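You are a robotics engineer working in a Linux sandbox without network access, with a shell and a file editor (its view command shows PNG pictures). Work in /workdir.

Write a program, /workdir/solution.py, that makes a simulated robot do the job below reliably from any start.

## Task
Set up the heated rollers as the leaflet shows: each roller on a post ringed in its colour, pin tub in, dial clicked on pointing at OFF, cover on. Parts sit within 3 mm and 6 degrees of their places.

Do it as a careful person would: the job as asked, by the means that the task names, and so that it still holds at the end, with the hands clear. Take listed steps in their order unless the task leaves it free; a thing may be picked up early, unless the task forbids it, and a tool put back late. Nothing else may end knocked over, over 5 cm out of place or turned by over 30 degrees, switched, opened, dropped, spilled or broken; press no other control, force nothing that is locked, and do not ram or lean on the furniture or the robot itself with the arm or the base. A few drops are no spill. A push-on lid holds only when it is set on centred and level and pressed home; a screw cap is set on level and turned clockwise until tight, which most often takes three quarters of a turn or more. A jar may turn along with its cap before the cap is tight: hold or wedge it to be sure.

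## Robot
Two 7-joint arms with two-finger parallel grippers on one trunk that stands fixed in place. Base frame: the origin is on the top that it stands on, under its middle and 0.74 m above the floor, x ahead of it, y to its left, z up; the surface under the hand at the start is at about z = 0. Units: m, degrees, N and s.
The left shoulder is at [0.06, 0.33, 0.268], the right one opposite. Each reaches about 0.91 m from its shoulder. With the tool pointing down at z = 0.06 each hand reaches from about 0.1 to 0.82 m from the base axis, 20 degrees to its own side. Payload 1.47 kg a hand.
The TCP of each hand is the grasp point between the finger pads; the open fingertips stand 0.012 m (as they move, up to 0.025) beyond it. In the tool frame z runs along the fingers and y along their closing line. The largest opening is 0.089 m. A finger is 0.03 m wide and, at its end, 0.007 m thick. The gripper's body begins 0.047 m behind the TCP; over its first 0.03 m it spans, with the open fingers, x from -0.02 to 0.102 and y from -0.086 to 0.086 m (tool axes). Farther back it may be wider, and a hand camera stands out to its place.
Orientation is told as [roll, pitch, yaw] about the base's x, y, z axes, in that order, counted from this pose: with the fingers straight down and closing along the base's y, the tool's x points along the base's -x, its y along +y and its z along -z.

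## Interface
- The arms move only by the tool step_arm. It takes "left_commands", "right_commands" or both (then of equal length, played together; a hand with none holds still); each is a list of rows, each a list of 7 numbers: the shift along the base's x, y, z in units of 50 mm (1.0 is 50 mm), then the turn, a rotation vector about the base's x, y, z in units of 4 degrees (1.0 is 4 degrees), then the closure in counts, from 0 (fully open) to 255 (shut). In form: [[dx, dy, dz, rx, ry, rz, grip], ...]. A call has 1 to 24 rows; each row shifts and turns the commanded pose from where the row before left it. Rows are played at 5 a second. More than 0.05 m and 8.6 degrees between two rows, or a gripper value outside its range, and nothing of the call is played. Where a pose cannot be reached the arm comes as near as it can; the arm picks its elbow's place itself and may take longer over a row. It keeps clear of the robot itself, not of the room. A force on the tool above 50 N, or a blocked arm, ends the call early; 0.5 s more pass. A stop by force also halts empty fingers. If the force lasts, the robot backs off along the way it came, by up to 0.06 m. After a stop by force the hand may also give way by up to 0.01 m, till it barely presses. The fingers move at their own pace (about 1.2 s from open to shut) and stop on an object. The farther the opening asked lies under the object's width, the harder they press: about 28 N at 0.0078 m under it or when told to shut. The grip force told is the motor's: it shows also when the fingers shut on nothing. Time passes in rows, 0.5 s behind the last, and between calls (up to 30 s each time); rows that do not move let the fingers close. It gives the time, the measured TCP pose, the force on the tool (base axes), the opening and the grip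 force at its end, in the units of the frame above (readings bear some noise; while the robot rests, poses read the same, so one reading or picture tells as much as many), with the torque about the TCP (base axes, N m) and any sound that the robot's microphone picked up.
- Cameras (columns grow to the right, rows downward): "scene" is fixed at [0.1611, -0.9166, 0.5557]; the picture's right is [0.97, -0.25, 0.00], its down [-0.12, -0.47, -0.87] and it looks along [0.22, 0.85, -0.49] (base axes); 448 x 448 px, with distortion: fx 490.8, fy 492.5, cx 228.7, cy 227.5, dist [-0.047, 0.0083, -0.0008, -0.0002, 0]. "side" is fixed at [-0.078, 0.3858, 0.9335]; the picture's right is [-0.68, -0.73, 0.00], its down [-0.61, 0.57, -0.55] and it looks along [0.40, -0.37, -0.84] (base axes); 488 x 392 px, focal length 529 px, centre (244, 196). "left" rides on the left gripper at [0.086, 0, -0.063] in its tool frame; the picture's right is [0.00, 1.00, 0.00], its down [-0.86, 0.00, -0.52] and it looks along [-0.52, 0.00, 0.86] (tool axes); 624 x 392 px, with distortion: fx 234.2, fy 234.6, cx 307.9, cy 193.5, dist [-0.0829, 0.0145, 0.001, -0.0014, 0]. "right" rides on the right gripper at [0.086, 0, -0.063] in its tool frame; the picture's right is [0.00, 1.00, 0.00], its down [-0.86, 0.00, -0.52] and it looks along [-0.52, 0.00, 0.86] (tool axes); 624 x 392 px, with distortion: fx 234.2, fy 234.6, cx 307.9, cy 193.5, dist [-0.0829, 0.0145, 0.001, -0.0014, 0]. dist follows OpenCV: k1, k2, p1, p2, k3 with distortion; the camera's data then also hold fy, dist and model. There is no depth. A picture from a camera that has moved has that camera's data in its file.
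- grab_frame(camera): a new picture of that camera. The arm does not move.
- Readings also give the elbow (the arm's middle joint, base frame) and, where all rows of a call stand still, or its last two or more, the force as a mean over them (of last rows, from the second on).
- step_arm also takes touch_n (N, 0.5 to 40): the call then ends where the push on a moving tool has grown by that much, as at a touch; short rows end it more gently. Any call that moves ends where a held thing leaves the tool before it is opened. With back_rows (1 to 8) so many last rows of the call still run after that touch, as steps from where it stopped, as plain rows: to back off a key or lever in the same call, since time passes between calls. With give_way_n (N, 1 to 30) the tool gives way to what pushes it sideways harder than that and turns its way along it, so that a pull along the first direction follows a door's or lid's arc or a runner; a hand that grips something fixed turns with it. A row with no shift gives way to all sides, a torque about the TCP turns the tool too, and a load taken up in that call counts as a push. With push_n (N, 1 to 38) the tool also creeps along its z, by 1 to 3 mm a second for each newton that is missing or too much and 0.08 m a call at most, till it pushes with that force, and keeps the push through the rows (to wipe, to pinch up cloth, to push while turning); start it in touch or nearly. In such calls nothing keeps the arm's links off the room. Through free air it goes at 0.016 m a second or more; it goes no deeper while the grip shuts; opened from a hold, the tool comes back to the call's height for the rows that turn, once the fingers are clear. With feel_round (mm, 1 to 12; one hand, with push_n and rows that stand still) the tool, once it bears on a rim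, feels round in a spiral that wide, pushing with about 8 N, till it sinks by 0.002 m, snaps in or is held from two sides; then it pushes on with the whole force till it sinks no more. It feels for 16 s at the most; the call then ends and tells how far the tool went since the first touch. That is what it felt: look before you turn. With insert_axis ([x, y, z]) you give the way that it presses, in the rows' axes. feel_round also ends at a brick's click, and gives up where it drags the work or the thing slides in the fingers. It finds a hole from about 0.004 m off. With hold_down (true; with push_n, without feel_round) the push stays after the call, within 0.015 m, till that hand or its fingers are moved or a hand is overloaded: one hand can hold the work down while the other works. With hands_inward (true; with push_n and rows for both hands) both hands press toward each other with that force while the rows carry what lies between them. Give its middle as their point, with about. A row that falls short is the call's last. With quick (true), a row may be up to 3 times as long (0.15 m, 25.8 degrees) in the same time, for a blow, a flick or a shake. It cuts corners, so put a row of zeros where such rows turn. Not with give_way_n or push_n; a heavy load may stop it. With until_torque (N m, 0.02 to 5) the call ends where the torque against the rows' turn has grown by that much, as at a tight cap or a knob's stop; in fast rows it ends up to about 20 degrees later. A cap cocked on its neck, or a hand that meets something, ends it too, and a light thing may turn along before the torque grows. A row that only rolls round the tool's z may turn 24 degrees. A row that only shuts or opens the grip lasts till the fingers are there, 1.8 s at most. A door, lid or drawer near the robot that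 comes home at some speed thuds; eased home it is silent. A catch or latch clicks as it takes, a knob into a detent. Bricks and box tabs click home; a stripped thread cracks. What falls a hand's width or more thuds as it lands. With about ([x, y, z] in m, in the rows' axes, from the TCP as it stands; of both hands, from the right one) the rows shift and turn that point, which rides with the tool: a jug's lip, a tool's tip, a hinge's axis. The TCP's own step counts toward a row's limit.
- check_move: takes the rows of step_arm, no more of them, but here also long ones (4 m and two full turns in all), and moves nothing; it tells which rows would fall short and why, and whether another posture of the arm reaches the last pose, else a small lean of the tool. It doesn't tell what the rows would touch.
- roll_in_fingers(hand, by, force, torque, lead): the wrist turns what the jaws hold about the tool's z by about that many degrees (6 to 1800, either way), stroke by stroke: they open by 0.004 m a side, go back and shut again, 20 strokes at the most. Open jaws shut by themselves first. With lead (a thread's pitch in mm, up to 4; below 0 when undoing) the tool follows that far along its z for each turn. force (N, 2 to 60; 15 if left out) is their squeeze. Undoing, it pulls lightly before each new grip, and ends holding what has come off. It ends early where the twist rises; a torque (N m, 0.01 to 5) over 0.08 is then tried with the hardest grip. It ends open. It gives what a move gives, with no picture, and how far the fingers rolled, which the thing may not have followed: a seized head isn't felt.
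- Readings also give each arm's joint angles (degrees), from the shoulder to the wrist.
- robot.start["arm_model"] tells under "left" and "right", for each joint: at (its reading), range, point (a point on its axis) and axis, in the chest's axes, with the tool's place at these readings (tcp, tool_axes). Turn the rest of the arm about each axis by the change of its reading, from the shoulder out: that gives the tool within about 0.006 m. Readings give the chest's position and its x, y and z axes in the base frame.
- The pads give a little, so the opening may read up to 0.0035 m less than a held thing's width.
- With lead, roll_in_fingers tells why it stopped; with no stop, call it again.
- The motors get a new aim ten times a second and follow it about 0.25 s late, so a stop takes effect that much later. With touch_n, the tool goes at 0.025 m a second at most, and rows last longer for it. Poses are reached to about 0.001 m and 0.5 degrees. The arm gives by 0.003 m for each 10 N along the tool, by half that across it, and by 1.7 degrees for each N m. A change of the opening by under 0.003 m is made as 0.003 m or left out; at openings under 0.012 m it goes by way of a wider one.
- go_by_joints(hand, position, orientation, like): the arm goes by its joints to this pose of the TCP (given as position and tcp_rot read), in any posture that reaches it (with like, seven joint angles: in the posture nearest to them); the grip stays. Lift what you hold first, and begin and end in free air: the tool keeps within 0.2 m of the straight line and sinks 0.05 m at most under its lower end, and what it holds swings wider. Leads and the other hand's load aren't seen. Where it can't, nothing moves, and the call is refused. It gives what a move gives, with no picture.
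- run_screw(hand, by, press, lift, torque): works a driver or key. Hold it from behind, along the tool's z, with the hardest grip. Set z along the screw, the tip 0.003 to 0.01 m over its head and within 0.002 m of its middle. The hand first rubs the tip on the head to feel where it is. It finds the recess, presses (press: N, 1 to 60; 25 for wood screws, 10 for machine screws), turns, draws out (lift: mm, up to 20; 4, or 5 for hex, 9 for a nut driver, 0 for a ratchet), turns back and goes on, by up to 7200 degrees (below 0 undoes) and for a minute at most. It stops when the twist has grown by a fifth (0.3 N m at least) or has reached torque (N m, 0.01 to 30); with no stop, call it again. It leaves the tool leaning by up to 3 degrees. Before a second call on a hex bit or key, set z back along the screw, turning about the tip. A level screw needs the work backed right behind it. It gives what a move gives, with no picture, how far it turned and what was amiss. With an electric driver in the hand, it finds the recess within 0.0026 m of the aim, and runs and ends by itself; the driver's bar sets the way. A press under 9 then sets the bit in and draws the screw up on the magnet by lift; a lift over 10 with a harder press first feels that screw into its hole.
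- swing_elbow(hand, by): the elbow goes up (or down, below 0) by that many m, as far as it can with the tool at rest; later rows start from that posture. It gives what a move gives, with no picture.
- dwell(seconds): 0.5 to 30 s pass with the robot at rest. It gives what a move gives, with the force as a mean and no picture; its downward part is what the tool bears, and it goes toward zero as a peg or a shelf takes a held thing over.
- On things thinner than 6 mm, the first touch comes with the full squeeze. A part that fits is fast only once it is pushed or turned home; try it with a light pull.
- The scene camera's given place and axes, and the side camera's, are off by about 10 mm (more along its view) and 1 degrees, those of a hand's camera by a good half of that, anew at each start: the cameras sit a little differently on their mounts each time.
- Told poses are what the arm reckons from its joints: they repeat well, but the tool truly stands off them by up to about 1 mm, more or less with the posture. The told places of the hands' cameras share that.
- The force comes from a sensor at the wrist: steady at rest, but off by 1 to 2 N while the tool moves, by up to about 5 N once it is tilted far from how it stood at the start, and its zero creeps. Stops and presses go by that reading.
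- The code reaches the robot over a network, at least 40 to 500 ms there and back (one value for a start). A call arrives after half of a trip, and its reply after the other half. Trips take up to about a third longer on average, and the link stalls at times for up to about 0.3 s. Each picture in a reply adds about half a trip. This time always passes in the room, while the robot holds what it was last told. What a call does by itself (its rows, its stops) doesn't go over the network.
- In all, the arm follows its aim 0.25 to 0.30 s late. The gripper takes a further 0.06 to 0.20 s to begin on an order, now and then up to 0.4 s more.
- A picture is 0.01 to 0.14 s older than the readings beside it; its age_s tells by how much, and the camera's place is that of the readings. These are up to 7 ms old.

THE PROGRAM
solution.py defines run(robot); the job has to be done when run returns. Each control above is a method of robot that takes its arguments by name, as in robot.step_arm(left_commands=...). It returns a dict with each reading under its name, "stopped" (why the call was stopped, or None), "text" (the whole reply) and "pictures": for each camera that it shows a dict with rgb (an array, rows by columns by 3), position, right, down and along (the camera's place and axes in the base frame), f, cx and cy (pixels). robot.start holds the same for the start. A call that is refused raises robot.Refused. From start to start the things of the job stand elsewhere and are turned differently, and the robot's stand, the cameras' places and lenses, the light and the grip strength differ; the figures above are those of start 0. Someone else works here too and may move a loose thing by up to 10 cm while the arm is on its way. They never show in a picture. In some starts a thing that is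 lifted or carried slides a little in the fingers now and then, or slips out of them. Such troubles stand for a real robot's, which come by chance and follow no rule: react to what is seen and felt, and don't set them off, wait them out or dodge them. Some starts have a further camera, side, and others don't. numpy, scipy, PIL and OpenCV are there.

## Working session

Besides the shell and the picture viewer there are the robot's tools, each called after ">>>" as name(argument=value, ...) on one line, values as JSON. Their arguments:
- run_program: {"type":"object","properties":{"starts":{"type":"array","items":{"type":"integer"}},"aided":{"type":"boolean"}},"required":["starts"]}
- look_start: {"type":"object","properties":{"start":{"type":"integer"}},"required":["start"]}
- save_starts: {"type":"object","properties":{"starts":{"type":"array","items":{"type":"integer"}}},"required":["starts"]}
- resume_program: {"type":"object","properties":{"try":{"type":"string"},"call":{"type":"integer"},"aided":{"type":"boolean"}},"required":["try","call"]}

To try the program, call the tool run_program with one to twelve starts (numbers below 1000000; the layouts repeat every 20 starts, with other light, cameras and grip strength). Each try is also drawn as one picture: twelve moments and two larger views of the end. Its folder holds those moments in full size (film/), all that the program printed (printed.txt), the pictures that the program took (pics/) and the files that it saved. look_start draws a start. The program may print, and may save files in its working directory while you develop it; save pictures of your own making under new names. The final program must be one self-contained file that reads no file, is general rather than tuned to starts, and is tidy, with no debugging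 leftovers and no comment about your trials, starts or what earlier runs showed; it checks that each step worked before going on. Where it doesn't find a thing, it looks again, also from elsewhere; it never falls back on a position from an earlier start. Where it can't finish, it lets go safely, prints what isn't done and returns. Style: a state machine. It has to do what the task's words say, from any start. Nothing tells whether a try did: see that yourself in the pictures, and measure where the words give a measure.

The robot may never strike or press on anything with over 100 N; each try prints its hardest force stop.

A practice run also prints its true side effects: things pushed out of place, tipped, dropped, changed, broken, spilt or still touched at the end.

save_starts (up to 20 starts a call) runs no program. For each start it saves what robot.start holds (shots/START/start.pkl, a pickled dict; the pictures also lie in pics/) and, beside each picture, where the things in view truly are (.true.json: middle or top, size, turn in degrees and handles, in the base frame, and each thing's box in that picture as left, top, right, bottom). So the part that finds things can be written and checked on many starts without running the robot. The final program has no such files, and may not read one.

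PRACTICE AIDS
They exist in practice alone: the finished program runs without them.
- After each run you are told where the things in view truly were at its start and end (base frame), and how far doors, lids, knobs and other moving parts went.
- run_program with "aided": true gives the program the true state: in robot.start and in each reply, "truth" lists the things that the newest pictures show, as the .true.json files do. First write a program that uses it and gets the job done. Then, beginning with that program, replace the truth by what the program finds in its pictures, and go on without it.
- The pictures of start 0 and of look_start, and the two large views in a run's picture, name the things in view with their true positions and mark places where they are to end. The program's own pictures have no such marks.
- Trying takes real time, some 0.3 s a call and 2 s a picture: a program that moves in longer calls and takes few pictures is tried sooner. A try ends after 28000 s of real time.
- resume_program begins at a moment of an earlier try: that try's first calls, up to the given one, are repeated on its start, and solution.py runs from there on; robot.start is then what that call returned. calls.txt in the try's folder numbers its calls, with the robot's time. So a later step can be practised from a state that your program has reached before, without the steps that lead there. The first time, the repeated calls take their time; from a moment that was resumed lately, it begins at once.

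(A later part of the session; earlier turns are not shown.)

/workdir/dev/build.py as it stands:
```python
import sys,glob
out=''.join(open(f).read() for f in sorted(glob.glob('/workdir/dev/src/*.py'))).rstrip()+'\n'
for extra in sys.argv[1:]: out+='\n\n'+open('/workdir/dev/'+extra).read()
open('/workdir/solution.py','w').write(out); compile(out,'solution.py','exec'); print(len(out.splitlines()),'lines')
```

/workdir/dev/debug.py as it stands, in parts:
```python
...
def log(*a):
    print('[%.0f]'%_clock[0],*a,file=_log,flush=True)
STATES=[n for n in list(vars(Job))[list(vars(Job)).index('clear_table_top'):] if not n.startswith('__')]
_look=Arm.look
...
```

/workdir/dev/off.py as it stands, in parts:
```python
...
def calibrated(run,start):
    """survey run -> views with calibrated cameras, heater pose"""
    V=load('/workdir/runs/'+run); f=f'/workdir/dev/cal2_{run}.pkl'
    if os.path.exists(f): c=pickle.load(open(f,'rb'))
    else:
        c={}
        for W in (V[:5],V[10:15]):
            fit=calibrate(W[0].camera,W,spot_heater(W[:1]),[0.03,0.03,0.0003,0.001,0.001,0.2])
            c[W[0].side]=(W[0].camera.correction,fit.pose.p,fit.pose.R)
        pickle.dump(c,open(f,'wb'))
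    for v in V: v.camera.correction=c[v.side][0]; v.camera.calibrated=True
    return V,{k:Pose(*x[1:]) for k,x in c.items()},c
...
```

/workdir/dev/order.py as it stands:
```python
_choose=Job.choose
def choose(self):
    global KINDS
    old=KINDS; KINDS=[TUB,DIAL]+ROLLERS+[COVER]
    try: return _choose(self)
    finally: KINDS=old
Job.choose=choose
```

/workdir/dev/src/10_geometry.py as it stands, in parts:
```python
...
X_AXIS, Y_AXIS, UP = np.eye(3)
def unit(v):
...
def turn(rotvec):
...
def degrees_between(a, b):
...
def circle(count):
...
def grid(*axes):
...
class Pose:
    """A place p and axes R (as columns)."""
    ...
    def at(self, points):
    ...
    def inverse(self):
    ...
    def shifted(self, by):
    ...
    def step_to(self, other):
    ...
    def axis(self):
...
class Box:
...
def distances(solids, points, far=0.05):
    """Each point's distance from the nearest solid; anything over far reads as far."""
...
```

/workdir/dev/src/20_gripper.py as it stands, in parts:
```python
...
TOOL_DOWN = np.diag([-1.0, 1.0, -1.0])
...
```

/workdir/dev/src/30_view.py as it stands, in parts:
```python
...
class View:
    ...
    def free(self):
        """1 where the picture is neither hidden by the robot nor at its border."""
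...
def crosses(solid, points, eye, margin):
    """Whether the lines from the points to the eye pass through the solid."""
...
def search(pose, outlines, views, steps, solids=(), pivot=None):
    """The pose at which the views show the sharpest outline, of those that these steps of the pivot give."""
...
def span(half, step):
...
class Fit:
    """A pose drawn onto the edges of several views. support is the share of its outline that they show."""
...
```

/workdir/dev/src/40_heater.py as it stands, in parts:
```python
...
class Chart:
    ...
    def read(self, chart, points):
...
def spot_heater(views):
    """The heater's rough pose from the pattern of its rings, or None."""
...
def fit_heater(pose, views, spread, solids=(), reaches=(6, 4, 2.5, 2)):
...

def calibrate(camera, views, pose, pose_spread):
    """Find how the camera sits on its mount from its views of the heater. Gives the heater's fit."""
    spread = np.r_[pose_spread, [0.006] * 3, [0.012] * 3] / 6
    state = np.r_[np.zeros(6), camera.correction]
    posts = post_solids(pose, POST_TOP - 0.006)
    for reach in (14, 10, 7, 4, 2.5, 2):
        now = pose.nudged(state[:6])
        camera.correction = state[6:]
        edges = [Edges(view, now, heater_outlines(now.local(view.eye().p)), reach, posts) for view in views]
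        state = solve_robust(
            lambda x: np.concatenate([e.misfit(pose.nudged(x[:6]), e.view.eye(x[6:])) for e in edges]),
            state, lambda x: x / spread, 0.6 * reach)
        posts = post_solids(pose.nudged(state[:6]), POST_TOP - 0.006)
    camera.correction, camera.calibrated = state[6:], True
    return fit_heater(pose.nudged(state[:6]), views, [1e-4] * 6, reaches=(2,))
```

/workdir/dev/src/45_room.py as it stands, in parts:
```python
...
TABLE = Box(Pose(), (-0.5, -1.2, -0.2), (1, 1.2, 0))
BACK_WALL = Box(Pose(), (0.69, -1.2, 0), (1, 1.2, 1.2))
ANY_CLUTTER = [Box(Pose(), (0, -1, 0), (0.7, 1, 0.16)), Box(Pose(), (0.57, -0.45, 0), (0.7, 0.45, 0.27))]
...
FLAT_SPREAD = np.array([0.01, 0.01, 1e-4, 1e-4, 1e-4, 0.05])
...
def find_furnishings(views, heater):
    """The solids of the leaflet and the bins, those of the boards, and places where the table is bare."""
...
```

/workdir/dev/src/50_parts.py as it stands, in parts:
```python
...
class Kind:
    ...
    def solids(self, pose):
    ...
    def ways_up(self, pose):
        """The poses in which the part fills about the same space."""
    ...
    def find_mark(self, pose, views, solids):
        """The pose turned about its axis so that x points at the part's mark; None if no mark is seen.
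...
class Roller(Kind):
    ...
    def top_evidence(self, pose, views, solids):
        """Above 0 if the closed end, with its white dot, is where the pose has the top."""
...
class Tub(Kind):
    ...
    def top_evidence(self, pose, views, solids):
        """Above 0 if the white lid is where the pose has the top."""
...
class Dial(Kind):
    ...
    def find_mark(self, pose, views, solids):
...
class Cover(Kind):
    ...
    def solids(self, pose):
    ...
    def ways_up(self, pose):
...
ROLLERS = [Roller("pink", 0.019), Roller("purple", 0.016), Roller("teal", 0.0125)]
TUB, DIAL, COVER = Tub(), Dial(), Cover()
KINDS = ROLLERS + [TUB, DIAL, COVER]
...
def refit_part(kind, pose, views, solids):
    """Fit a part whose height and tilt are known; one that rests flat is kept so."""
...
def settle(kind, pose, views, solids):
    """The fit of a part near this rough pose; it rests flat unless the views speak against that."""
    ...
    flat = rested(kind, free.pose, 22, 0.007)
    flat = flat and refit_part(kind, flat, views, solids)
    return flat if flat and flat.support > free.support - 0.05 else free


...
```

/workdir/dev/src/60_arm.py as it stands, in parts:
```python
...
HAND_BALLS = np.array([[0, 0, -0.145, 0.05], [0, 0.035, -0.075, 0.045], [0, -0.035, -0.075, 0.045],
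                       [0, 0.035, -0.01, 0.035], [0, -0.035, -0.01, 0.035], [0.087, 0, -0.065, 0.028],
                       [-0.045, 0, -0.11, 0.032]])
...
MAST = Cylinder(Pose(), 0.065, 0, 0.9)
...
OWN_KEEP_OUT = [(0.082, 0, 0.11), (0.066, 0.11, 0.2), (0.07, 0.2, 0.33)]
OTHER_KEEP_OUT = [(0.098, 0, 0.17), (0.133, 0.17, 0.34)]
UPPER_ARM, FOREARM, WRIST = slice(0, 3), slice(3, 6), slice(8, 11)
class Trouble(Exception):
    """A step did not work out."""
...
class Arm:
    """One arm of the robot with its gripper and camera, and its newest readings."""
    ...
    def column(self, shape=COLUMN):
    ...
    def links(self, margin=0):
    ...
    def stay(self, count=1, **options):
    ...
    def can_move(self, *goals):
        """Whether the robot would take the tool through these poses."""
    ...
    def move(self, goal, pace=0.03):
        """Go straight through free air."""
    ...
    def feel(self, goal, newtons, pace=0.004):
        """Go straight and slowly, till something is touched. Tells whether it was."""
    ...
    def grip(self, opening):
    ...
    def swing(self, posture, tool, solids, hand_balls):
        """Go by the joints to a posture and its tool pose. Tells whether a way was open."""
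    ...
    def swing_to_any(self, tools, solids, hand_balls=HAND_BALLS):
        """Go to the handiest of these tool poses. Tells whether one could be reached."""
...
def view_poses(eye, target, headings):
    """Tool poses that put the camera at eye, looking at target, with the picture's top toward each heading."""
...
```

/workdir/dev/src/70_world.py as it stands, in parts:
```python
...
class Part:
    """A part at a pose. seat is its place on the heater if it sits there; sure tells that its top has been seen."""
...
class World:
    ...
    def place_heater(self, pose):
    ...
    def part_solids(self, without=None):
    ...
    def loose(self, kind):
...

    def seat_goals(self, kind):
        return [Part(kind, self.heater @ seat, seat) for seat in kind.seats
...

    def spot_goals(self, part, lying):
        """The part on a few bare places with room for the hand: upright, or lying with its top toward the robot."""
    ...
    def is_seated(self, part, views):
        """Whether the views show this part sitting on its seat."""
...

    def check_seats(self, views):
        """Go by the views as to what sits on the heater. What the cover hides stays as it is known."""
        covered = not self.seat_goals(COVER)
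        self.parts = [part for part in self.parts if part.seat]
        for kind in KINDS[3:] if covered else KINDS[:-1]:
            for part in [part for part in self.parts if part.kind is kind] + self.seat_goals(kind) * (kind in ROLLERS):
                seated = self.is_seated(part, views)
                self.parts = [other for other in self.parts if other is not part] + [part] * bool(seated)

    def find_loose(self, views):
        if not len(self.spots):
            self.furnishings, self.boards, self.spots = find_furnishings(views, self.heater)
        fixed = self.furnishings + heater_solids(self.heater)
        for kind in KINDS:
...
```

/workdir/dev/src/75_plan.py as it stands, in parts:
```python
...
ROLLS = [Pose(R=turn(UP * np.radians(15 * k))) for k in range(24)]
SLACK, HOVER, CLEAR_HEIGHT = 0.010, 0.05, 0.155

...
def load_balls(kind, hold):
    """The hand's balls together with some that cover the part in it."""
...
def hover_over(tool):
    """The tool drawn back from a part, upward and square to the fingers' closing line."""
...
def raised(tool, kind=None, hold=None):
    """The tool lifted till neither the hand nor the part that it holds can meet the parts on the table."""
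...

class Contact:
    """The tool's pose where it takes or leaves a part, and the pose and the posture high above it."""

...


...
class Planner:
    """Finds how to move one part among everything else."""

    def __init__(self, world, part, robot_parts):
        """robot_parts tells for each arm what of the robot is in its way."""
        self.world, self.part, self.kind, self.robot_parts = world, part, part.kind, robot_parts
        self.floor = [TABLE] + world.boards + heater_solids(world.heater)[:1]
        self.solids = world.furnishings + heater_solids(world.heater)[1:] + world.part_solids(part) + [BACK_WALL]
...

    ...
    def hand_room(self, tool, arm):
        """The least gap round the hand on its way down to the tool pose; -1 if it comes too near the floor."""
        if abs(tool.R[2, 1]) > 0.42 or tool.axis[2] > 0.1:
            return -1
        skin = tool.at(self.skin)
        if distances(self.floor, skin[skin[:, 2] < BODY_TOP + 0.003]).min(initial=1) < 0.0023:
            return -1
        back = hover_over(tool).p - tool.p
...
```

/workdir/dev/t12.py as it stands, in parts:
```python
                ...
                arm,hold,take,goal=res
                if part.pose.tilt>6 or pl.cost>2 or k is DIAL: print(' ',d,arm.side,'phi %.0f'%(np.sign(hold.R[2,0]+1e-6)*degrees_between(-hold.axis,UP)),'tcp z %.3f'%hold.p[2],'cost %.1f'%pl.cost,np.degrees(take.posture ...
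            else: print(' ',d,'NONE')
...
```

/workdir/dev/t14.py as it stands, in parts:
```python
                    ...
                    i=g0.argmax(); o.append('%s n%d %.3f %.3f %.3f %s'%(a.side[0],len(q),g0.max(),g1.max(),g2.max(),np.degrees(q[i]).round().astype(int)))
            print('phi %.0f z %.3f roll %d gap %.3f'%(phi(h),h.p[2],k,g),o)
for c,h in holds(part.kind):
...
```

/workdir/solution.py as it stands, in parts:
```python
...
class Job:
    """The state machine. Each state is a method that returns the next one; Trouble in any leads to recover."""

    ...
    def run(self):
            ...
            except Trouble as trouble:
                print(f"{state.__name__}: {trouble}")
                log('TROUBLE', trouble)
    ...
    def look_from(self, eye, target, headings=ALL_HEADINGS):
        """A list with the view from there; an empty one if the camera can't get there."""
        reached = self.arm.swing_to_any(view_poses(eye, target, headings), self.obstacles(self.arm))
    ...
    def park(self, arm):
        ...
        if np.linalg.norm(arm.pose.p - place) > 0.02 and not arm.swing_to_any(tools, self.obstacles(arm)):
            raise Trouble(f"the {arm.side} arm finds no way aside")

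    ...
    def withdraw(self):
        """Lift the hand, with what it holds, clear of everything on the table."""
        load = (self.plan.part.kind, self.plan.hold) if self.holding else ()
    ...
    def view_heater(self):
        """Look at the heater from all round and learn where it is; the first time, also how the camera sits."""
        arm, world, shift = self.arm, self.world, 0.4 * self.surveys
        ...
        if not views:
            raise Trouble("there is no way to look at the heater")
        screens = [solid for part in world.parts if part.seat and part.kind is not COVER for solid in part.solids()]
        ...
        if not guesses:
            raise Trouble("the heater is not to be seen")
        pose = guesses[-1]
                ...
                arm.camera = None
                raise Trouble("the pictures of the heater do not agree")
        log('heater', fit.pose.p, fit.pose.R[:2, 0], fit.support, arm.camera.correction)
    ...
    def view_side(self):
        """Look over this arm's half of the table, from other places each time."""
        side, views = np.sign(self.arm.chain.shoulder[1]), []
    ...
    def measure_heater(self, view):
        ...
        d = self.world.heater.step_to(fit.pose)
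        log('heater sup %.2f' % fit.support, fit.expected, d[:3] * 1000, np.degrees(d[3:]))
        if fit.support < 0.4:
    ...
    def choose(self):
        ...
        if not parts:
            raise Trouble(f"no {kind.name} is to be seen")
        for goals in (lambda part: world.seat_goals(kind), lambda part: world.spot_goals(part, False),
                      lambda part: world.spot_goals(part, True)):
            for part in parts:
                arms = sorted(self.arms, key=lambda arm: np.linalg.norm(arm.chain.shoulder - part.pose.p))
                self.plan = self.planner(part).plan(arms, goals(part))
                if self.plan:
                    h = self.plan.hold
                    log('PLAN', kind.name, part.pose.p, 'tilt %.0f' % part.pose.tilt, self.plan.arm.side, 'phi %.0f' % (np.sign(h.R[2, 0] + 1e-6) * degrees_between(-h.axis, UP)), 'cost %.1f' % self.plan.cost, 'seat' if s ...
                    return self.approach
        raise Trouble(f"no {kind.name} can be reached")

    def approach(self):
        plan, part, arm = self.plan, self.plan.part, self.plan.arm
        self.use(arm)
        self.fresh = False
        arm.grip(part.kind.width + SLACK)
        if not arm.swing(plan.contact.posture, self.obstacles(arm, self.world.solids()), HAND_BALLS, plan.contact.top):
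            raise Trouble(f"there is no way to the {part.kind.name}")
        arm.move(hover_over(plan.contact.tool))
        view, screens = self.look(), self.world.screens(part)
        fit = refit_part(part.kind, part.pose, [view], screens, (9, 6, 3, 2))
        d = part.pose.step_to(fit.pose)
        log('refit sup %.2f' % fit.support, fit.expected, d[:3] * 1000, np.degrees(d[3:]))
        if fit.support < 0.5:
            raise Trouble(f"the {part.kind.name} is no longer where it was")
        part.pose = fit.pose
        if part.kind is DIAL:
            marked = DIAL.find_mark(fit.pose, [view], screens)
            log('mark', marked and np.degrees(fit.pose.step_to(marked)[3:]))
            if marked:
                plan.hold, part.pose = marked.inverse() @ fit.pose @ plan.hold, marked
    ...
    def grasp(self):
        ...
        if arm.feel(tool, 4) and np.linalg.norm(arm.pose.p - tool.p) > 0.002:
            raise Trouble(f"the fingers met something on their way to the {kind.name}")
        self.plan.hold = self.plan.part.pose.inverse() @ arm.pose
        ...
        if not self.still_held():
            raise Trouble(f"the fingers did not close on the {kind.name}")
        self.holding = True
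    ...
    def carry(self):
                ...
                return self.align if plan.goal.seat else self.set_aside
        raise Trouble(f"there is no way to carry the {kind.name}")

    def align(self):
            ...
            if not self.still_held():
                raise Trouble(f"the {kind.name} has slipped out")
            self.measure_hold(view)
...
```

```bash
cd /workdir/dev; python - <<'E'
def sub(f,a,b,n=1):
    s=open('src/'+f).read(); assert a in s,(f,a); open('src/'+f,'w').write(s.replace(a,b,n))
sub('50_parts.py','''    flat = flat and refit_part(kind, flat, views, solids)
    return flat if flat and flat.support > free.support - 0.05 else free
''','''    if not flat:
        return free
    slight = np.linalg.norm(flat.axis - free.pose.axis) * (kind.height - kind.grip_low) < 0.0025
    flat = refit_part(kind, flat, views, solids)
    return flat if flat.support > free.support - (0.25 if slight else 0.05) else free
''')
sub('75_plan.py','''    def __init__(self, world, part, robot_parts):
        """robot_parts tells for each arm what of the robot is in its way."""
        self.world, self.part, self.kind, self.robot_parts = world, part, part.kind, robot_parts
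''','''    def __init__(self, world, part, robot_parts, shunned):
        """robot_parts tells for each arm what of the robot is in its way; shunned, which tool poses have failed."""
        self.world, self.part, self.kind, self.robot_parts, self.shunned = world, part, part.kind, robot_parts, shunned
''')
sub('75_plan.py','''        if abs(tool.R[2, 1]) > 0.42 or tool.axis[2] > 0.1:
            return -1
''','''        if abs(tool.R[2, 1]) > 0.42 or tool.axis[2] > 0.1:
            return -1
        if any(np.linalg.norm(tool.step_to(failed) / np.repeat([0.02, 0.4], 3)) < 1 for failed in self.shunned[arm]):
            return -1
''')
sub('70_world.py','''        if not len(self.spots):
            self.furnishings, self.boards, self.spots = find_furnishings(views, self.heater)
''','''        furnishings, boards, spots = find_furnishings(views, self.heater)
        if len(furnishings + boards) >= len(self.furnishings + self.boards):
            self.furnishings, self.boards, self.spots = furnishings, boards, spots
''')
s=open('src/70_world.py').read()
a=s.index('    def check_seats'); b=s.index('    def find_loose')
s=s[:a]+'''    def check_seats(self, views):
        """Go by the views as to what sits on the heater. Tells whether all is as it was thought to be."""
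        before = {part.seat for part in self.parts}
        covered = not self.seat_goals(COVER)
        for kind in KINDS[3:] if covered else KINDS[:-1]:
            known = [part for part in self.parts if part.kind is kind and part.seat]
            for part in known + self.seat_goals(kind) * (kind in ROLLERS):
                seated = self.is_seated(part, views)
                self.parts = [other for other in self.parts if other is not part] + [part] * bool(seated)
        return before - {None} == {part.seat for part in self.parts} - {None}

'''+s[b:]
s=s.replace('''    def find_loose(self, views):
''','''    def forget_loose(self):
        self.parts = [part for part in self.parts if part.seat]

    def find_loose(self, views):
''')
open('src/70_world.py','w').write(s)
E
cat > src/80_job.py <<'E'
# ---------------------------------------------------------------- the job

MOST_STEPS, MOST_TROUBLES, MOST_INSERTIONS = 500, 14, 3
ALL_HEADINGS = np.radians(np.arange(0, 360, 30))
OVER_ROLLERS, ARMS_APART = 0.128, 0.04
ANY_PART = Box(Pose(), (0, -1, 0), (0.7, 1, 0.125))
SLIDES = grid(span(0.009, 0.001), [0], span(0.009, 0.001), [0], np.radians(span(18, 1.5)), [0])


class Job:
    """The state machine. Each state is a method that returns the next one; Trouble in any leads to recover."""

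    def __init__(self, robot):
        self.arms = [Arm(robot, "right"), Arm(robot, "left")]
        self.world = World()
        self.arm, self.plan, self.holding = self.arms[0], None, False
        self.shunned = {arm: [] for arm in self.arms}
        self.surveys, self.troubles, self.insertions = 0, 0, 0
        self.inspected = self.confused = False

    def run(self):
        state = self.clear_table_top
        for _ in range(MOST_STEPS):
            try:
                state = state()
            except Trouble as trouble:
                print(f"{state.__name__}: {trouble}")
                log('TROUBLE', trouble)
                self.troubles += 1
                state = self.recover if self.troubles <= MOST_TROUBLES else None
            if not state:
                break
        self.finish()

    # ---- moving and looking

    def other(self, arm):
        return self.arms[self.arms[0] is arm]

    def robot_parts(self, arm):
        other = self.other(arm)
        return [MAST] + arm.column(OWN_KEEP_OUT) + other.column(OTHER_KEEP_OUT) + other.links(ARMS_APART)

    def obstacles(self, arm, things=ANY_CLUTTER):
        return self.robot_parts(arm) + [TABLE, BACK_WALL, ANY_PART] + things

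    def planner(self, part):
        robot_parts = {arm: self.robot_parts(arm)[:7] for arm in self.arms}
        return Planner(self.world, part, robot_parts, self.shunned)

    def look(self):
        arm, other = self.arm, self.other(self.arm)
        return arm.look([MAST] + arm.column() + arm.links()[:FOREARM.stop] + other.column() + other.links())

    def look_from(self, eye, target, headings=ALL_HEADINGS):
        """A list with the view from there; an empty one if the camera can't get there."""
        reached = self.arm.swing_to_any(view_poses(eye, target, headings), self.obstacles(self.arm))
        return [self.look()] if reached else []

    def park(self, arm):
        place = np.array([0.33, 0.55 * np.sign(arm.chain.shoulder[1]), 0.36])
        tools = [Pose(place, roll.R @ TOOL_DOWN) for roll in ROLLS[::3]]
        if np.linalg.norm(arm.pose.p - place) > 0.02 and not arm.swing_to_any(tools, self.obstacles(arm)):
            raise Trouble(f"the {arm.side} arm finds no way aside")

    def use(self, arm):
        self.park(self.other(arm))
        self.arm = arm

    def withdraw(self):
        """Lift the hand, with what it holds, clear of everything on the table."""
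        load = (self.plan.part.kind, self.plan.hold) if self.holding else ()
        if raised(self.arm.pose, *load).p[2] > self.arm.pose.p[2] + 0.003:
            self.arm.move(hover_over(self.arm.pose), 0.012)
            self.arm.move(raised(self.arm.pose, *load))

    def reach_over(self, contact, things, hand_balls):
        """Swing to the top of a contact. Tells whether the robot would go down from there; if not, it is shunned."""
        arm = self.arm
        if (arm.swing(contact.posture, contact.top, self.obstacles(arm, things), hand_balls)
                and arm.can_move(hover_over(contact.tool), contact.tool)):
            return True
        self.shunned[arm].append(contact.tool)
        log('SHUN')
        return False

    def view_heater(self):
        """Look at the heater from all round and learn where it is; the first time, also how the camera sits."""
        arm, world, shift = self.arm, self.world, 0.4 * self.surveys
        side = np.sign(arm.chain.shoulder[1])
        eye = np.array([0.33, 0.05 * side, 0.46]) + 0.06 * np.sin([shift, 2 * shift, 0])
        views = self.look_from(eye, (0.31, 0, 0), np.radians([180, 170, 190, 0]))
        if not views:
            raise Trouble("there is no way to look at the heater")
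        screens = [solid for part in world.parts if part.seat and part.kind is not COVER for solid in part.solids()]
        guesses = [pose for pose in (world.heater, spot_heater(views)) if pose]
        if not guesses:
            raise Trouble("the heater is not to be seen")
        pose = guesses[-1]
        if arm.camera.calibrated:
            fits = [fit_heater(guess, views, FLAT_SPREAD, screens) for guess in guesses]
            pose = max(fits, key=lambda fit: fit.support).pose
        for angle in side * (np.radians(135 + 90 * np.arange(4)) + shift):
            eye = pose.p + 0.07 * np.array([np.cos(angle), np.sin(angle), 0]) + 0.33 * UP
            views += self.look_from(eye, pose.p + 0.04 * UP, angle + np.radians([0, -15, 15, -30, 30]))
        if arm.camera.calibrated:
            fit = fit_heater(pose, views, FLAT_SPREAD, screens)
        else:
            fit = calibrate(arm.camera, views, pose)
            if fit.support < 0.7 or len(views) < 3:
                arm.camera = None
                raise Trouble("the pictures of the heater do not agree")
        log('heater', fit.pose.p, fit.pose.R[:2, 0], fit.support, arm.camera.correction)
        if fit.support > 0.4:
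            world.place_heater(fit.pose)
        return views

    def view_side(self):
        """Look over this arm's half of the table, from other places each time."""
        side, views = np.sign(self.arm.chain.shoulder[1]), []
        middle = np.array([0.33, (0.30, 0.38, 0.24)[self.surveys % 3] * side, 0])
        for offset in circle(4) @ turn(UP * 0.5 * self.surveys) * (0.17, 0.24 * side, 0):
            views += self.look_from(middle + offset + 0.40 * UP, middle + 0.3 * offset)
        return views

    # ---- the part in the hand

    def still_held(self):
        return abs(self.arm.opening - self.plan.part.kind.width) < 0.0045

    def measure_hold(self):
        """Learn from a new view how the part sits in the fingers; it may have slid. Gives the view."""
        plan, kind, view = self.plan, self.plan.part.kind, self.look()
        if not self.still_held():
            raise Trouble(f"the {kind.name} has slipped out")
        pose, pads = view.tool @ plan.hold.inverse(), plan.hold @ Pose(UP * 0.012)
        firm = Fit(pose, kind.outlines, [view], [6e-4, 2e-4, 4e-4, 0.003, 0.008, 0.003], pivot=pads)
        slid = search(pose, kind.outlines, [view], SLIDES, pivot=pads)
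        slid = Fit(slid, kind.outlines, [view], [0.002, 2e-4, 0.002, 0.003, 0.04, 0.003], (), (3, 2, 2), pads)
        pose = slid.pose if slid.hits.sum() > firm.hits.sum() + 0.12 * firm.expected.sum() else firm.pose
        for name, fit in (('firm', firm), ('slid', slid)):
            d = (view.tool.inverse() @ fit.pose @ pads), plan.hold.inverse() @ pads
            d = d[1].step_to(d[0])
            log('hold', name, '*' * (fit.pose is pose), fit.hits, fit.expected, (d[:3] * 1000).round(1), np.degrees(d[3:]).round(1))
        if kind is DIAL:
            marked = DIAL.find_mark(pose, [view], ())
            log('mark', marked and np.degrees(pose.step_to(marked)[3:]))
            pose = marked or pose
        plan.hold = pose.inverse() @ view.tool
        if kind.top_evidence(pose, [view], ()) < -0.8:
            raise Trouble(f"the {kind.name} is held upside down")
        return view

    def measure_heater(self, view):
        held = self.plan.part.kind.solids(view.tool @ self.plan.hold.inverse())
        screens = self.world.part_solids(self.plan.part) + held * (self.plan.part.kind is not COVER)
        fit = fit_heater(self.world.heater, [view], [0.002, 0.002, 2e-4, 1e-3, 1e-3, 0.005], screens)
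        d = self.world.heater.step_to(fit.pose)
        log('heater sup %.2f' % fit.support, fit.expected, d[:3] * 1000, np.degrees(d[3:]))
        if fit.support < 0.4:
            return False
        self.world.place_heater(fit.pose)
        return True

    def tool_over_goal(self, height):
        return (self.world.heater @ self.plan.goal.seat).shifted(UP * height) @ self.plan.hold

    def height_over_goal(self):
        return self.arm.pose.p[2] - self.tool_over_goal(0).p[2]

    def plan_for(self, parts, goals):
        """A plan that brings one of these parts to one of its goals, or None."""
        for part in parts:
            arms = sorted(self.arms, key=lambda arm: np.linalg.norm(arm.chain.shoulder - part.pose.p))
            plan = self.planner(part).plan(arms, goals(part))
            if plan:
                h = plan.hold
                log('PLAN', part.kind.name, part.pose.p, 'tilt %.0f' % part.pose.tilt, plan.arm.side, 'phi %.0f' % (np.sign(h.R[2, 0] + 1e-6) * degrees_between(-h.axis, UP)), 'cost %.1f' % plan.cost, 'seat' if plan.goal.seat else plan.goal.pose.p)
                return plan
        return None

    # ---- states

    def clear_table_top(self):
        for arm in self.arms:
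            if arm.pose.p[2] < 0.33:
                arm.move(arm.pose.shifted(UP * (0.33 - arm.pose.p[2])))
        return self.survey

    def survey(self):
        """Find the heater, what sits on it, and everything else on the table."""
        world, views = self.world, []
        try:
            for arm in sorted(self.arms, key=lambda arm: arm is not self.arm):
                self.use(arm)
                new_camera = arm.camera is None
                own = self.view_heater() if new_camera or not views else []
                own += self.view_side()
                if new_camera:
                    world.place_heater(calibrate(arm.camera, own, world.heater).pose)
                views += own
        finally:
            self.surveys += 1
        world.forget_loose()
        world.check_seats(views)
        world.find_loose(views)
        self.inspected, self.confused = True, False
        return self.choose

    def inspect(self):
        """See from all round that what was put on the heater sits right."""
        self.inspected = self.world.check_seats(self.view_heater())
        if not self.inspected:
            raise Trouble("something does not sit right on the heater")
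        return self.choose

    def choose(self):
        """Plan the next move: a part to its seat, else to a handier place, else a neighbour out of its way."""
        world = self.world
        kind = next((kind for kind in KINDS if world.seat_goals(kind)), None)
        if kind in (COVER, None) and not self.inspected:
            return self.inspect
        if not kind:
            return None
        parts = sorted(world.loose(kind), key=lambda part: part.pose.tilt)
        if not parts:
            raise Trouble(f"no {kind.name} is to be seen")
        parts += [Part(kind, kind.ways_up(part.pose)[-1], sure=False, instead=part) for part in parts if not part.sure]
        self.plan = (self.plan_for(parts, lambda part: world.seat_goals(kind))
                     or self.plan_for(parts, lambda part: world.spot_goals(part, False))
                     or self.plan_for(parts, lambda part: world.spot_goals(part, True))
                     or self.plan_for(world.neighbours(parts), lambda part: world.spot_goals(part, part.pose.tilt > 60)))
        if not self.plan:
            for failed in self.shunned.values():
                failed.clear()
            raise Trouble(f"no {kind.name} can be reached")
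        return self.approach

    def approach(self):
        """Bring the open hand over the part and see exactly where it is."""
        plan, part, kind, arm = self.plan, self.plan.part, self.plan.part.kind, self.plan.arm
        self.use(arm)
        arm.grip(kind.width + SLACK)
        if not self.reach_over(plan.contact, self.world.solids(), HAND_BALLS):
            return self.choose
        arm.move(hover_over(plan.contact.tool))
        view, screens = self.look(), self.world.screens(part)
        fit = refit_part(kind, part.pose, [view], screens)
        d = part.pose.step_to(fit.pose)
        evidence = kind.top_evidence(fit.pose, [view], screens)
        log('refit sup %.2f' % fit.support, fit.expected, d[:3] * 1000, np.degrees(d[3:]), 'ev %.1f' % evidence)
        if fit.support < 0.4:
            raise Trouble(f"the {kind.name} is no longer where it was")
        if evidence < -0.4 and not part.sure:
            part.pose, part.sure = kind.ways_up(fit.pose)[-1], True
            self.withdraw()
            return self.choose
        part.pose = fit.pose
        marked = kind is DIAL and DIAL.find_mark(fit.pose, [view], screens)
        if marked:
            log('mark', np.degrees(fit.pose.step_to(marked)[3:]))
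            plan.hold, part.pose = marked.inverse() @ fit.pose @ plan.hold, marked
        return self.grasp

    def grasp(self):
        arm, kind = self.arm, self.plan.part.kind
        tool = self.plan.part.pose @ self.plan.hold
        self.inspected = self.inspected and kind is COVER
        arm.move(hover_over(tool))
        arm.feel(tool, 4)
        if np.linalg.norm(arm.pose.p - tool.p) > 0.0025:
            self.shunned[arm].append(tool)
            raise Trouble(f"the fingers met something on their way to the {kind.name}")
        arm.grip(0)
        if not self.still_held():
            self.shunned[arm].append(tool)
            raise Trouble(f"the fingers did not close on the {kind.name}")
        self.holding, self.insertions = True, 0
        self.withdraw()
        return self.carry

    def carry(self):
        plan, arm, kind = self.plan, self.arm, self.plan.part.kind
        contacts = self.planner(plan.part).contacts(arm, plan.hold, plan.goal.pose, kind.alike)
        for roll, contact in list(contacts.items())[:8]:
            if self.reach_over(contact, self.world.solids(plan.part), load_balls(kind, plan.hold)):
                plan.hold = ROLLS[roll] @ plan.hold
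                return self.align if plan.goal.seat else self.set_aside
        raise Trouble(f"there is no way to carry the {kind.name}")

    def align(self):
        """Come down over the seat in steps, each time seeing where the part and the heater are."""
        kind, seat = self.plan.part.kind, self.plan.goal.seat
        heights = (OVER_ROLLERS - seat.p[2], kind.mouth + 0.008)
        for height in heights[min(self.insertions, 1):]:
            self.arm.move(self.tool_over_goal(height), 0.015)
            self.measure_heater(self.measure_hold())
        self.arm.move(self.tool_over_goal(kind.mouth + 0.005))
        return self.insert

    def insert(self):
        """Lower the part by touch till it is home; if it catches on a rim, feel round for the way in."""
        arm, kind = self.arm, self.plan.part.kind
        self.insertions += 1
        self.inspected = False
        if not arm.feel(self.tool_over_goal(max(0.001, kind.mouth - 0.010)), 12, 0.0015):
            arm.feel(self.tool_over_goal(-0.002), 8, 0.003)
        log('height', self.height_over_goal())
        if kind is DIAL:
            self.look()
            arm.feel(self.tool_over_goal(-0.012), 25, 0.001)
            log('height', self.height_over_goal(), arm.text)
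        if self.height_over_goal() > 0.004:
            self.look()
            arm.stay(3, push_n=10, feel_round=5, insert_axis=[0, 0, -1])
            log('height', self.height_over_goal(), arm.text)
        if self.height_over_goal() < 0.004:
            return self.release
        arm.move(arm.pose.shifted(UP * (kind.mouth + 0.008 - self.height_over_goal())), 0.004)
        if self.insertions == MOST_INSERTIONS:
            raise Trouble(f"the {kind.name} does not go home")
        return self.align

    def set_aside(self):
        plan, arm = self.plan, self.arm
        arm.move(hover_over(plan.goal.pose @ plan.hold))
        self.measure_hold()
        tool = plan.goal.pose @ plan.hold
        arm.move(hover_over(tool))
        arm.feel(tool.shifted(-0.003 * UP), 3)
        return self.release

    def release(self):
        part, goal = self.plan.part, self.plan.goal
        self.arm.grip(part.kind.width + SLACK)
        self.holding = False
        part.seat, part.pose = goal.seat, self.world.heater @ goal.seat if goal.seat else goal.pose
        self.withdraw()
        if self.confused:
            return self.survey
        return self.inspect if goal.seat and not self.world.is_seated(part, [self.look()]) else self.choose

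    def recover(self):
        """Get the hand empty and clear of the table, then look everything over."""
        arm, self.confused = self.arm, True
        arm.stay(3)
        self.holding = self.holding and self.still_held()
        if not self.holding and self.plan:
            arm.grip(max(arm.opening, self.plan.part.kind.width + SLACK))
        self.withdraw()
        return self.put_back if self.holding else self.survey

    def put_back(self):
        """Find a free place for the part in the hand."""
        plan, world = self.plan, self.world
        planner = self.planner(plan.part)
        for goal in world.spot_goals(plan.part, False) + world.spot_goals(plan.part, True) + [plan.part]:
            if planner.contacts(self.arm, plan.hold, goal.pose, plan.part.kind.alike):
                plan.goal = goal
                return self.carry
        raise Trouble(f"there is no place for the {plan.part.kind.name}")

    def finish(self):
        for arm in self.arms:
            self.park(arm)
        print("left:", [kind.name for kind in KINDS for _ in self.world.seat_goals(kind)])


def run(robot):
    Job(robot).run()
E
python - <<'E'
def sub(f,a,b,n=1):
    s=open('/workdir/dev/src/'+f).read(); assert a in s,(f,a); open('/workdir/dev/src/'+f,'w').write(s.replace(a,b,n))
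sub('40_heater.py','def calibrate(camera, views, pose, pose_spread):','def calibrate(camera, views, pose):')
sub('40_heater.py','np.r_[pose_spread, [0.006] * 3','np.r_[0.03, 0.03, 0.0003, 0.001, 0.001, 0.2, [0.006] * 3')
sub('70_world.py','''    def seat_goals(self''','''    def neighbours(self, parts):
        """The other loose parts close to these, the nearest first."""
        middles = np.array([part.solids()[0].pose.p for part in parts])
        gaps = {other: distances(other.solids(), middles, 1).min() for other in self.parts if not other.seat and other not in parts}
        return [other for other in sorted(gaps, key=gaps.get) if gaps[other] < 0.12]

    def seat_goals(self''')
sub('80_job.py','''        parts += [Part(kind, kind.ways_up(part.pose)[-1], sure=False, instead=part) for part in parts if not part.sure]
''','')
sub('80_job.py','''        for part in parts:
            arms = sorted(self.arms, key=lambda arm: np.linalg.norm(arm.chain.shoulder - part.pose.p))
            plan = self.planner(part).plan(arms, goals(part))
            if plan:
                h = plan.hold
                log('PLAN', part.kind.name, part.pose.p, 'tilt %.0f' % part.pose.tilt, plan.arm.side, 'phi %.0f' % (np.sign(h.R[2, 0] + 1e-6) * degrees_between(-h.axis, UP)), 'cost %.1f' % plan.cost, 'seat' if plan.goal.seat else plan.goal.pose.p)
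                return plan
        return None
''','''        for part in parts:
            arms = sorted(self.arms, key=lambda arm: np.linalg.norm(arm.chain.shoulder - part.pose.p))
            plan = self.planner(part).plan(arms, goals(part))
            if plan:
                h = plan.hold
                log('PLAN', part.kind.name, part.pose.p, 'tilt %.0f' % part.pose.tilt, plan.arm.side, 'phi %.0f' % (np.sign(h.R[2, 0] + 1e-6) * degrees_between(-h.axis, UP)), 'cost %.1f' % plan.cost, 'seat' if plan.goal.seat else plan.goal.pose.p)
                return plan
        return None

    def examine(self, part):
        """Look at the ends of a part whose top has not been seen yet, till it is clear which way up it is."""
        kind, arm, screens = part.kind, self.arm, self.world.screens(part)
        obstacles, views = self.obstacles(arm, self.world.solids()), []
        ends = [(part.pose.at(UP * z), sign * part.pose.axis) for sign, z in ((1, kind.height), (-1, 0))]
        for distance, lift in ((0.24, 0.8), (0.3, 0.8), (0.3, 1.3)):
            for end, outward in sorted(ends, key=lambda end: -end[1][2])[:1 + (abs(part.pose.axis[2]) < 0.3)]:
                eyes = [end + distance * unit(outward + lift * UP + aside * np.cross(UP, outward)) for aside in (0, 0.5, -0.5)]
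                tools = [tool for eye in eyes if not any(crosses(solid, end[None], eye, 0.004)[0] for solid in screens)
                         for tool in view_poses(eye, end, ALL_HEADINGS)]
                if tools and arm.swing_to_any(tools, obstacles):
                    views.append(self.look())
                    fits = [refit_part(kind, way, views, screens) for way in kind.ways_up(part.pose)]
                    evidence = [kind.top_evidence(fit.pose, views, screens) for fit in fits]
                    log('examine', evidence, [fit.support for fit in fits])
                    if max(fit.support for fit in fits) > 0.4 and np.ptp(evidence) > 0.8:
                        part.pose = fits[np.argmax(evidence)].pose
                        return
''')
sub('80_job.py','''        self.plan = (self.plan_for(parts, lambda part: world.seat_goals(kind))
''','''        if not parts[0].sure:
            self.use(min(self.arms, key=lambda arm: np.linalg.norm(arm.chain.shoulder - parts[0].pose.p)))
        for part in parts:
            if not part.sure and not parts[0].sure:
                self.examine(part)
        self.plan = (self.plan_for(parts, lambda part: world.seat_goals(kind))
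''')
E
```

```text
(no output)
```

```bash
cd /workdir/dev; python - <<'E'
s=open('src/80_job.py').read()
a=s.index('\n    def examine('); b=s.index('\n    # ---- states')
s=s[:a]+s[b:]
a=s.index('        if not parts[0].sure:'); b=s.index('        if not self.plan:\n')
s=s[:a]+'''        self.plan = self.plan_for([part for part in parts if part.sure], lambda part: world.seat_goals(kind))
        if not self.plan and not all(part.sure for part in parts):
            self.doubtful = next(part for part in parts if not part.sure)
            return self.examine
        self.plan = (self.plan or self.plan_for(parts, lambda part: world.spot_goals(part, False))
                     or self.plan_for(parts, lambda part: world.spot_goals(part, True))
                     or self.plan_for(world.neighbours(parts), lambda part: world.spot_goals(part, part.pose.tilt > 60)))
'''+s[b:]
s=s.replace('''    def approach(self):
''','''    def examine(self):
        """Look at the ends of a part whose top has not been seen yet, till it is clear which way up it is."""
        part, kind, screens, views = self.doubtful, self.doubtful.kind, self.world.screens(self.doubtful), []
        self.use(self.nearest_arms(part)[0])
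        for tools in end_view_poses(part, screens):
            if self.arm.swing_to_any(tools, self.obstacles(self.arm, self.world.solids())):
                views.append(self.look())
                fits = [refit_part(kind, way, views, screens) for way in kind.ways_up(part.pose)]
                evidence = [kind.top_evidence(fit.pose, views, screens) for fit in fits]
                log('examine', np.round(evidence, 2), [round(fit.support, 2) for fit in fits])
                if fits[np.argmax(evidence)].support > 0.4:
                    part.pose = fits[np.argmax(evidence)].pose
                    if max(evidence) > 0.5:
                        break
        part.sure = True
        return self.choose

    def approach(self):
''')
s=s.replace('''        if evidence < -0.4 and not part.sure:
            part.pose, part.sure = kind.ways_up(fit.pose)[-1], True
''','''        if evidence < -0.6:
            part.pose = kind.ways_up(fit.pose)[-1]
''')
s=s.replace('''    def plan_for(self, parts, goals):''','''    def nearest_arms(self, part):
        return sorted(self.arms, key=lambda arm: np.linalg.norm(arm.chain.shoulder - part.pose.p))

    def plan_for(self, parts, goals):''')
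s=s.replace('''            arms = sorted(self.arms, key=lambda arm: np.linalg.norm(arm.chain.shoulder - part.pose.p))
            plan = self.planner(part).plan(arms, goals(part))
''','''            plan = self.planner(part).plan(self.nearest_arms(part), goals(part))
''')
s=s.replace("self.arm, self.plan, self.holding = self.arms[0], None, False","self.arm, self.plan, self.doubtful, self.holding = self.arms[0], None, None, False")
s=s.replace('''        robot_parts = {arm: self.robot_parts(arm)[:7] for arm in self.arms}
        return Planner(self.world, part, robot_parts, self.shunned)
''','''        return Planner(self.world, part, {arm: self.stand(arm) for arm in self.arms}, self.shunned)
''')
s=s.replace('''    def robot_parts(self, arm):
        other = self.other(arm)
        return [MAST] + arm.column(OWN_KEEP_OUT) + other.column(OTHER_KEEP_OUT) + other.links(ARMS_APART)
''','''    def stand(self, arm):
        """The robot's fixed parts, as wide as this arm has to keep off them."""
        return [MAST] + arm.column(OWN_KEEP_OUT) + self.other(arm).column(OTHER_KEEP_OUT)
''')
s=s.replace("return self.robot_parts(arm) + [TABLE","return self.stand(arm) + self.other(arm).links(ARMS_APART) + [TABLE")
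open('src/80_job.py','w').write(s)
s=open('src/75_plan.py').read()
s=s.replace('''class Contact:''','''def end_view_poses(part, screens):
    """Yields lists of tool poses from which the camera sees an end of the part, the best views first."""
    ends = [(part.pose.at(UP * z), sign * part.pose.axis) for sign, z in ((1, part.kind.height), (-1, 0))]
    for distance, lift in ((0.26, 0.9), (0.33, 0.8), (0.3, 1.4)):
        for end, outward in (end for end in ends if end[1][2] > -0.3):
            eyes = [end + distance * unit(outward + lift * UP + aside * np.cross(UP, outward)) for aside in (0, 0.5, -0.5)]
            eyes = [eye for eye in eyes if not any(crosses(solid, end[None], eye, 0.004)[0] for solid in screens)]
            if eyes:
                yield [tool for eye in eyes for tool in view_poses(eye, end, ALL_HEADINGS)]


class Contact:''')
s=s.replace("SLACK, HOVER,","ALL_HEADINGS = np.radians(np.arange(15, 360, 30))\nSLACK, HOVER,")
open('src/75_plan.py','w').write(s)
s=open('src/80_job.py').read()
s=s.replace("ALL_HEADINGS = np.radians(np.arange(0, 360, 30))\n","")
open('src/80_job.py','w').write(s)
s=open('src/75_plan.py').read()
s=s.replace("np.arange(15, 360, 30)","np.arange(0, 360, 30)")
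open('src/75_plan.py','w').write(s)
s=open('debug.py').read()
s=s.replace("if not n.startswith('__')]","if not n.startswith('__')]")
open('debug.py','w').write(s)
E
sed -i 's/\[0.03,0.03,0.0003,0.001,0.001,0.2\]//; s/,)/)/' off.py t9.py; grep -n "calibrate(" off.py t9.py | cut -c1-160; python build.py debug.py order.py
```

```text
off.py:39:            fit=calibrate(W[0].camera,W,spot_heater(W[:1]))
off.py:85:            fit=calibrate(W[0].camera,W,spot_heater(W[:1]))
t9.py:12:            W=[v for v in V if v.side==s]; H=calibrate(W[0].camera,W,H).pose; c[s]=W[0].camera.correction
2051 lines
```

>>> run_program(starts=[17,0,13], aided=true)

```text
start 17: the program ran to its end; ended at 690 s after 486 calls; force stops 0; side effects: none; picture: runs/012_start17/film.png
truly, at the start (base frame, m): roller heater middle [0.285, 0.018, 0.051], turned -96.0 degrees; pink hair roller middle [0.422, 0.45, 0.042], turned -90.0 degrees; pink hair roller middle [0.315, 0.316, 0.042], turned 2.0 degrees; pink hair roller middle [0.258, 0.45, 0.042], turned -90.0 degrees; purple hair roller middle [0.422, 0.384, 0.042], turned -90.0 degrees; purple hair roller middle [0.402, 0.229, 0.042], turned 85.0 degrees; purple hair roller middle [0.258, 0.384, 0.042], turned -90.0 degrees; purple hair roller middle [0.227, 0.298, 0.042], turned 35.0 degrees; teal hair roller middle [0.444, 0.322, 0.042], turned -61.0 degrees; teal hair roller middle [0.366, 0.438, 0.042], turned 129.0 degrees; teal hair roller middle [0.34, 0.252, 0.042], turned -90.0 degrees; teal hair roller middle [0.311, 0.388, 0.042], turned -60.0 degrees; pin tub middle [0.245, -0.231, 0.033], turned -90.0 degrees; roller cover middle [0.399, -0.301, 0.065], turned -90.0 degrees; heat dial middle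 [0.248, -0.382, 0.017], turned 154.0 degrees; roller set leaflet middle [0.589, 0.068, 0.133], turned -87.0 degrees
truly, at the end (base frame, m): roller heater middle [0.285, 0.018, 0.051], turned -96.0 degrees; pink hair roller middle [0.346, 0.053, 0.084], turned 155.0 degrees; pink hair roller middle [0.338, -0.016, 0.084], turned -8.0 degrees; pink hair roller middle [0.353, 0.124, 0.084], turned -151.0 degrees; purple hair roller middle [0.278, -0.024, 0.084], turned 139.0 degrees; purple hair roller middle [0.296, 0.143, 0.084], turned 66.0 degrees; purple hair roller middle [0.284, 0.032, 0.084], turned -171.0 degrees; purple hair roller middle [0.29, 0.088, 0.084], turned 0.0 degrees; teal hair roller middle [0.229, 0.038, 0.084], turned -136.0 degrees; teal hair roller middle [0.235, 0.094, 0.084], turned 95.0 degrees; teal hair roller middle [0.223, -0.017, 0.084], turned -119.0 degrees; teal hair roller middle [0.241, 0.15, 0.084], turned -117.0 degrees; pin tub middle [0.323, -0.111, 0.067], turned -69.0 degrees; roller cover middle [0.289, 0.059, 0.099], turned -96.0 degrees; heat dial middle [0.222, -0.1, 0.051], turned -97.0 degrees; pink t-shirt middle [0.388, 0.631, 0.048], its own corners (two of the hem, then the upper outer ends) [[0.379, 0.725, 0.008], [0.407, 0.621, 0.006], [0.259, 0.712, 0.016], [0.447, 0.7, 0.005]], the middle of its top edge [0.355, 0.521, 0.008], 12% lying open
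left: []

start 0: the program ran to its end; ended at 1343 s after 883 calls; force stops 0; side effects: none; picture: runs/012_start0/film.png
truly, at the start (base frame, m): roller heater middle [0.275, -0.077, 0.051], turned -144.0 degrees; pink hair roller middle [0.422, 0.35, 0.042], turned -90.0 degrees; pink hair roller middle [0.314, 0.216, 0.042], turned 170.0 degrees; pink hair roller middle [0.291, 0.361, 0.042], turned 159.0 degrees; purple hair roller middle [0.443, 0.276, 0.042], turned 28.0 degrees; purple hair roller middle [0.487, 0.172, 0.035], turned 5.0 degrees; purple hair roller middle [0.234, 0.287, 0.042], turned -10.0 degrees; purple hair roller middle [0.233, 0.161, 0.042], turned 18.0 degrees; teal hair roller middle [0.403, 0.189, 0.042], turned -146.0 degrees; teal hair roller middle [0.351, 0.324, 0.042], turned -173.0 degrees; teal hair roller middle [0.34, 0.152, 0.042], turned -90.0 degrees; teal hair roller middle [0.34, 0.284, 0.042], turned -90.0 degrees; pin tub middle [0.245, -0.331, 0.033], turned -90.0 degrees; roller cover middle [0.399, -0.401, 0.065], turned -90.0 degrees; heat dial middle [0.271, -0.436, 0.017], turned -87.0 degrees; roller set leaflet middle [0.601, 0.001, 0.133], turned -88.0 degrees
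truly, at the end (base frame, m): roller heater middle [0.275, -0.077, 0.051], turned -144.0 degrees; pink hair roller middle [0.342, -0.098, 0.084], turned 179.0 degrees; pink hair roller middle [0.285, -0.138, 0.084], turned 117.0 degrees; pink hair roller middle [0.399, -0.056, 0.084], turned 116.0 degrees; purple hair roller middle [0.331, -0.035, 0.084], turned 4.0 degrees; purple hair roller middle [0.241, -0.1, 0.084], turned 126.0 degrees; purple hair roller middle [0.375, -0.001, 0.084], turned -68.0 degrees; purple hair roller middle [0.285, -0.068, 0.084], turned 0.0 degrees; teal hair roller middle [0.252, -0.022, 0.084], turned 157.0 degrees; teal hair roller middle [0.298, 0.011, 0.084], turned 117.0 degrees; teal hair roller middle [0.207, -0.055, 0.084], turned -131.0 degrees; teal hair roller middle [0.343, 0.043, 0.084], turned -92.0 degrees; pin tub middle [0.206, -0.193, 0.067], turned -29.0 degrees; roller cover middle [0.31, -0.052, 0.099], turned 36.0 degrees; heat dial middle [0.146, -0.11, 0.053], turned -143.0 degrees; pink t-shirt middle [0.388, 0.531, 0.048], its own corners (two of the hem, then the upper outer ends) [[0.379, 0.625, 0.008], [0.407, 0.521, 0.006], [0.259, 0.612, 0.016], [0.447, 0.6, 0.005]], the middle of its top edge [0.355, 0.421, 0.008], 12% lying open
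inspect: something does not sit right on the heater
inspect: something does not sit right on the heater
choose: no pin tub is to be seen
choose: no pin tub is to be seen
choose: no pin tub is to be seen
choose: no pin tub is to be seen
choose: no pin tub is to be seen
choose: no pin tub is to be seen
left: []

start 13: the program ran to its end; ended at 1211 s after 1183 calls; force stops 0; side effects: none; picture: runs/012_start13/film.png
truly, at the start (base frame, m): roller heater middle [0.282, -0.067, 0.051], turned 3.0 degrees; pink hair roller middle [0.392, 0.363, 0.042], turned 148.0 degrees; pink hair roller middle [0.34, 0.218, 0.042], turned -90.0 degrees; pink hair roller middle [0.238, 0.365, 0.042], turned -143.0 degrees; purple hair roller middle [0.407, 0.282, 0.042], turned 95.0 degrees; purple hair roller middle [0.451, 0.161, 0.042], turned 108.0 degrees; purple hair roller middle [0.258, 0.284, 0.042], turned -90.0 degrees; purple hair roller middle [0.151, 0.143, 0.034], turned -30.0 degrees; teal hair roller middle [0.498, 0.227, 0.012], turned 93.0 degrees; teal hair roller middle [0.315, 0.369, 0.042], turned -122.0 degrees; teal hair roller middle [0.375, 0.169, 0.042], turned -91.0 degrees; teal hair roller middle [0.317, 0.288, 0.042], turned -91.0 degrees; pin tub middle [0.236, -0.363, 0.033], turned 171.0 degrees; roller cover middle [0.399, -0.401, 0.065], turned -90.0 degrees; heat dial middle [0.272, -0.456, 0.017], turned -8.0 degrees; roller set leaflet middle [0.613, -0.084, 0.133], turned -91.0 degrees
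truly, at the end (base frame, m): roller heater middle [0.282, -0.067, 0.051], turned 3.0 degrees; pink hair roller middle [0.306, -0.01, 0.084], turned 38.0 degrees; pink hair roller middle [0.237, -0.014, 0.084], turned -94.0 degrees; pink hair roller middle [0.167, -0.017, 0.084], turned -111.0 degrees; purple hair roller middle [0.324, -0.067, 0.084], turned 162.0 degrees; purple hair roller middle [0.268, -0.071, 0.084], turned 65.0 degrees; purple hair roller middle [0.157, -0.076, 0.084], turned -146.0 degrees; purple hair roller middle [0.212, -0.074, 0.084], turned -24.0 degrees; teal hair roller middle [0.327, -0.123, 0.084], turned -38.0 degrees; teal hair roller middle [0.159, -0.132, 0.084], turned -75.0 degrees; teal hair roller middle [0.271, -0.126, 0.084], turned -158.0 degrees; teal hair roller middle [0.215, -0.129, 0.084], turned 160.0 degrees; pin tub middle [0.402, -0.008, 0.067], turned -144.0 degrees; roller cover middle [0.241, -0.071, 0.099], turned 3.0 degrees; heat dial middle [0.408, -0.111, 0.051], turned 4.0 degrees; pink t-shirt middle [0.388, 0.531, 0.048], its own corners (two of the hem, then the upper outer ends) [[0.38, 0.625, 0.008], [0.407, 0.521, 0.006], [0.259, 0.611, 0.016], [0.448, 0.6, 0.005]], the middle of its top edge [0.356, 0.42, 0.008], 12% lying open
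carry: there is no way to carry the pin tub
carry: there is no way to carry the pin tub
carry: there is no way to carry the pin tub
carry: the left arm was stopped on its way (stopped (left hand): the held thing left the tool; the commanded pose is now the measured one)
left: []
```

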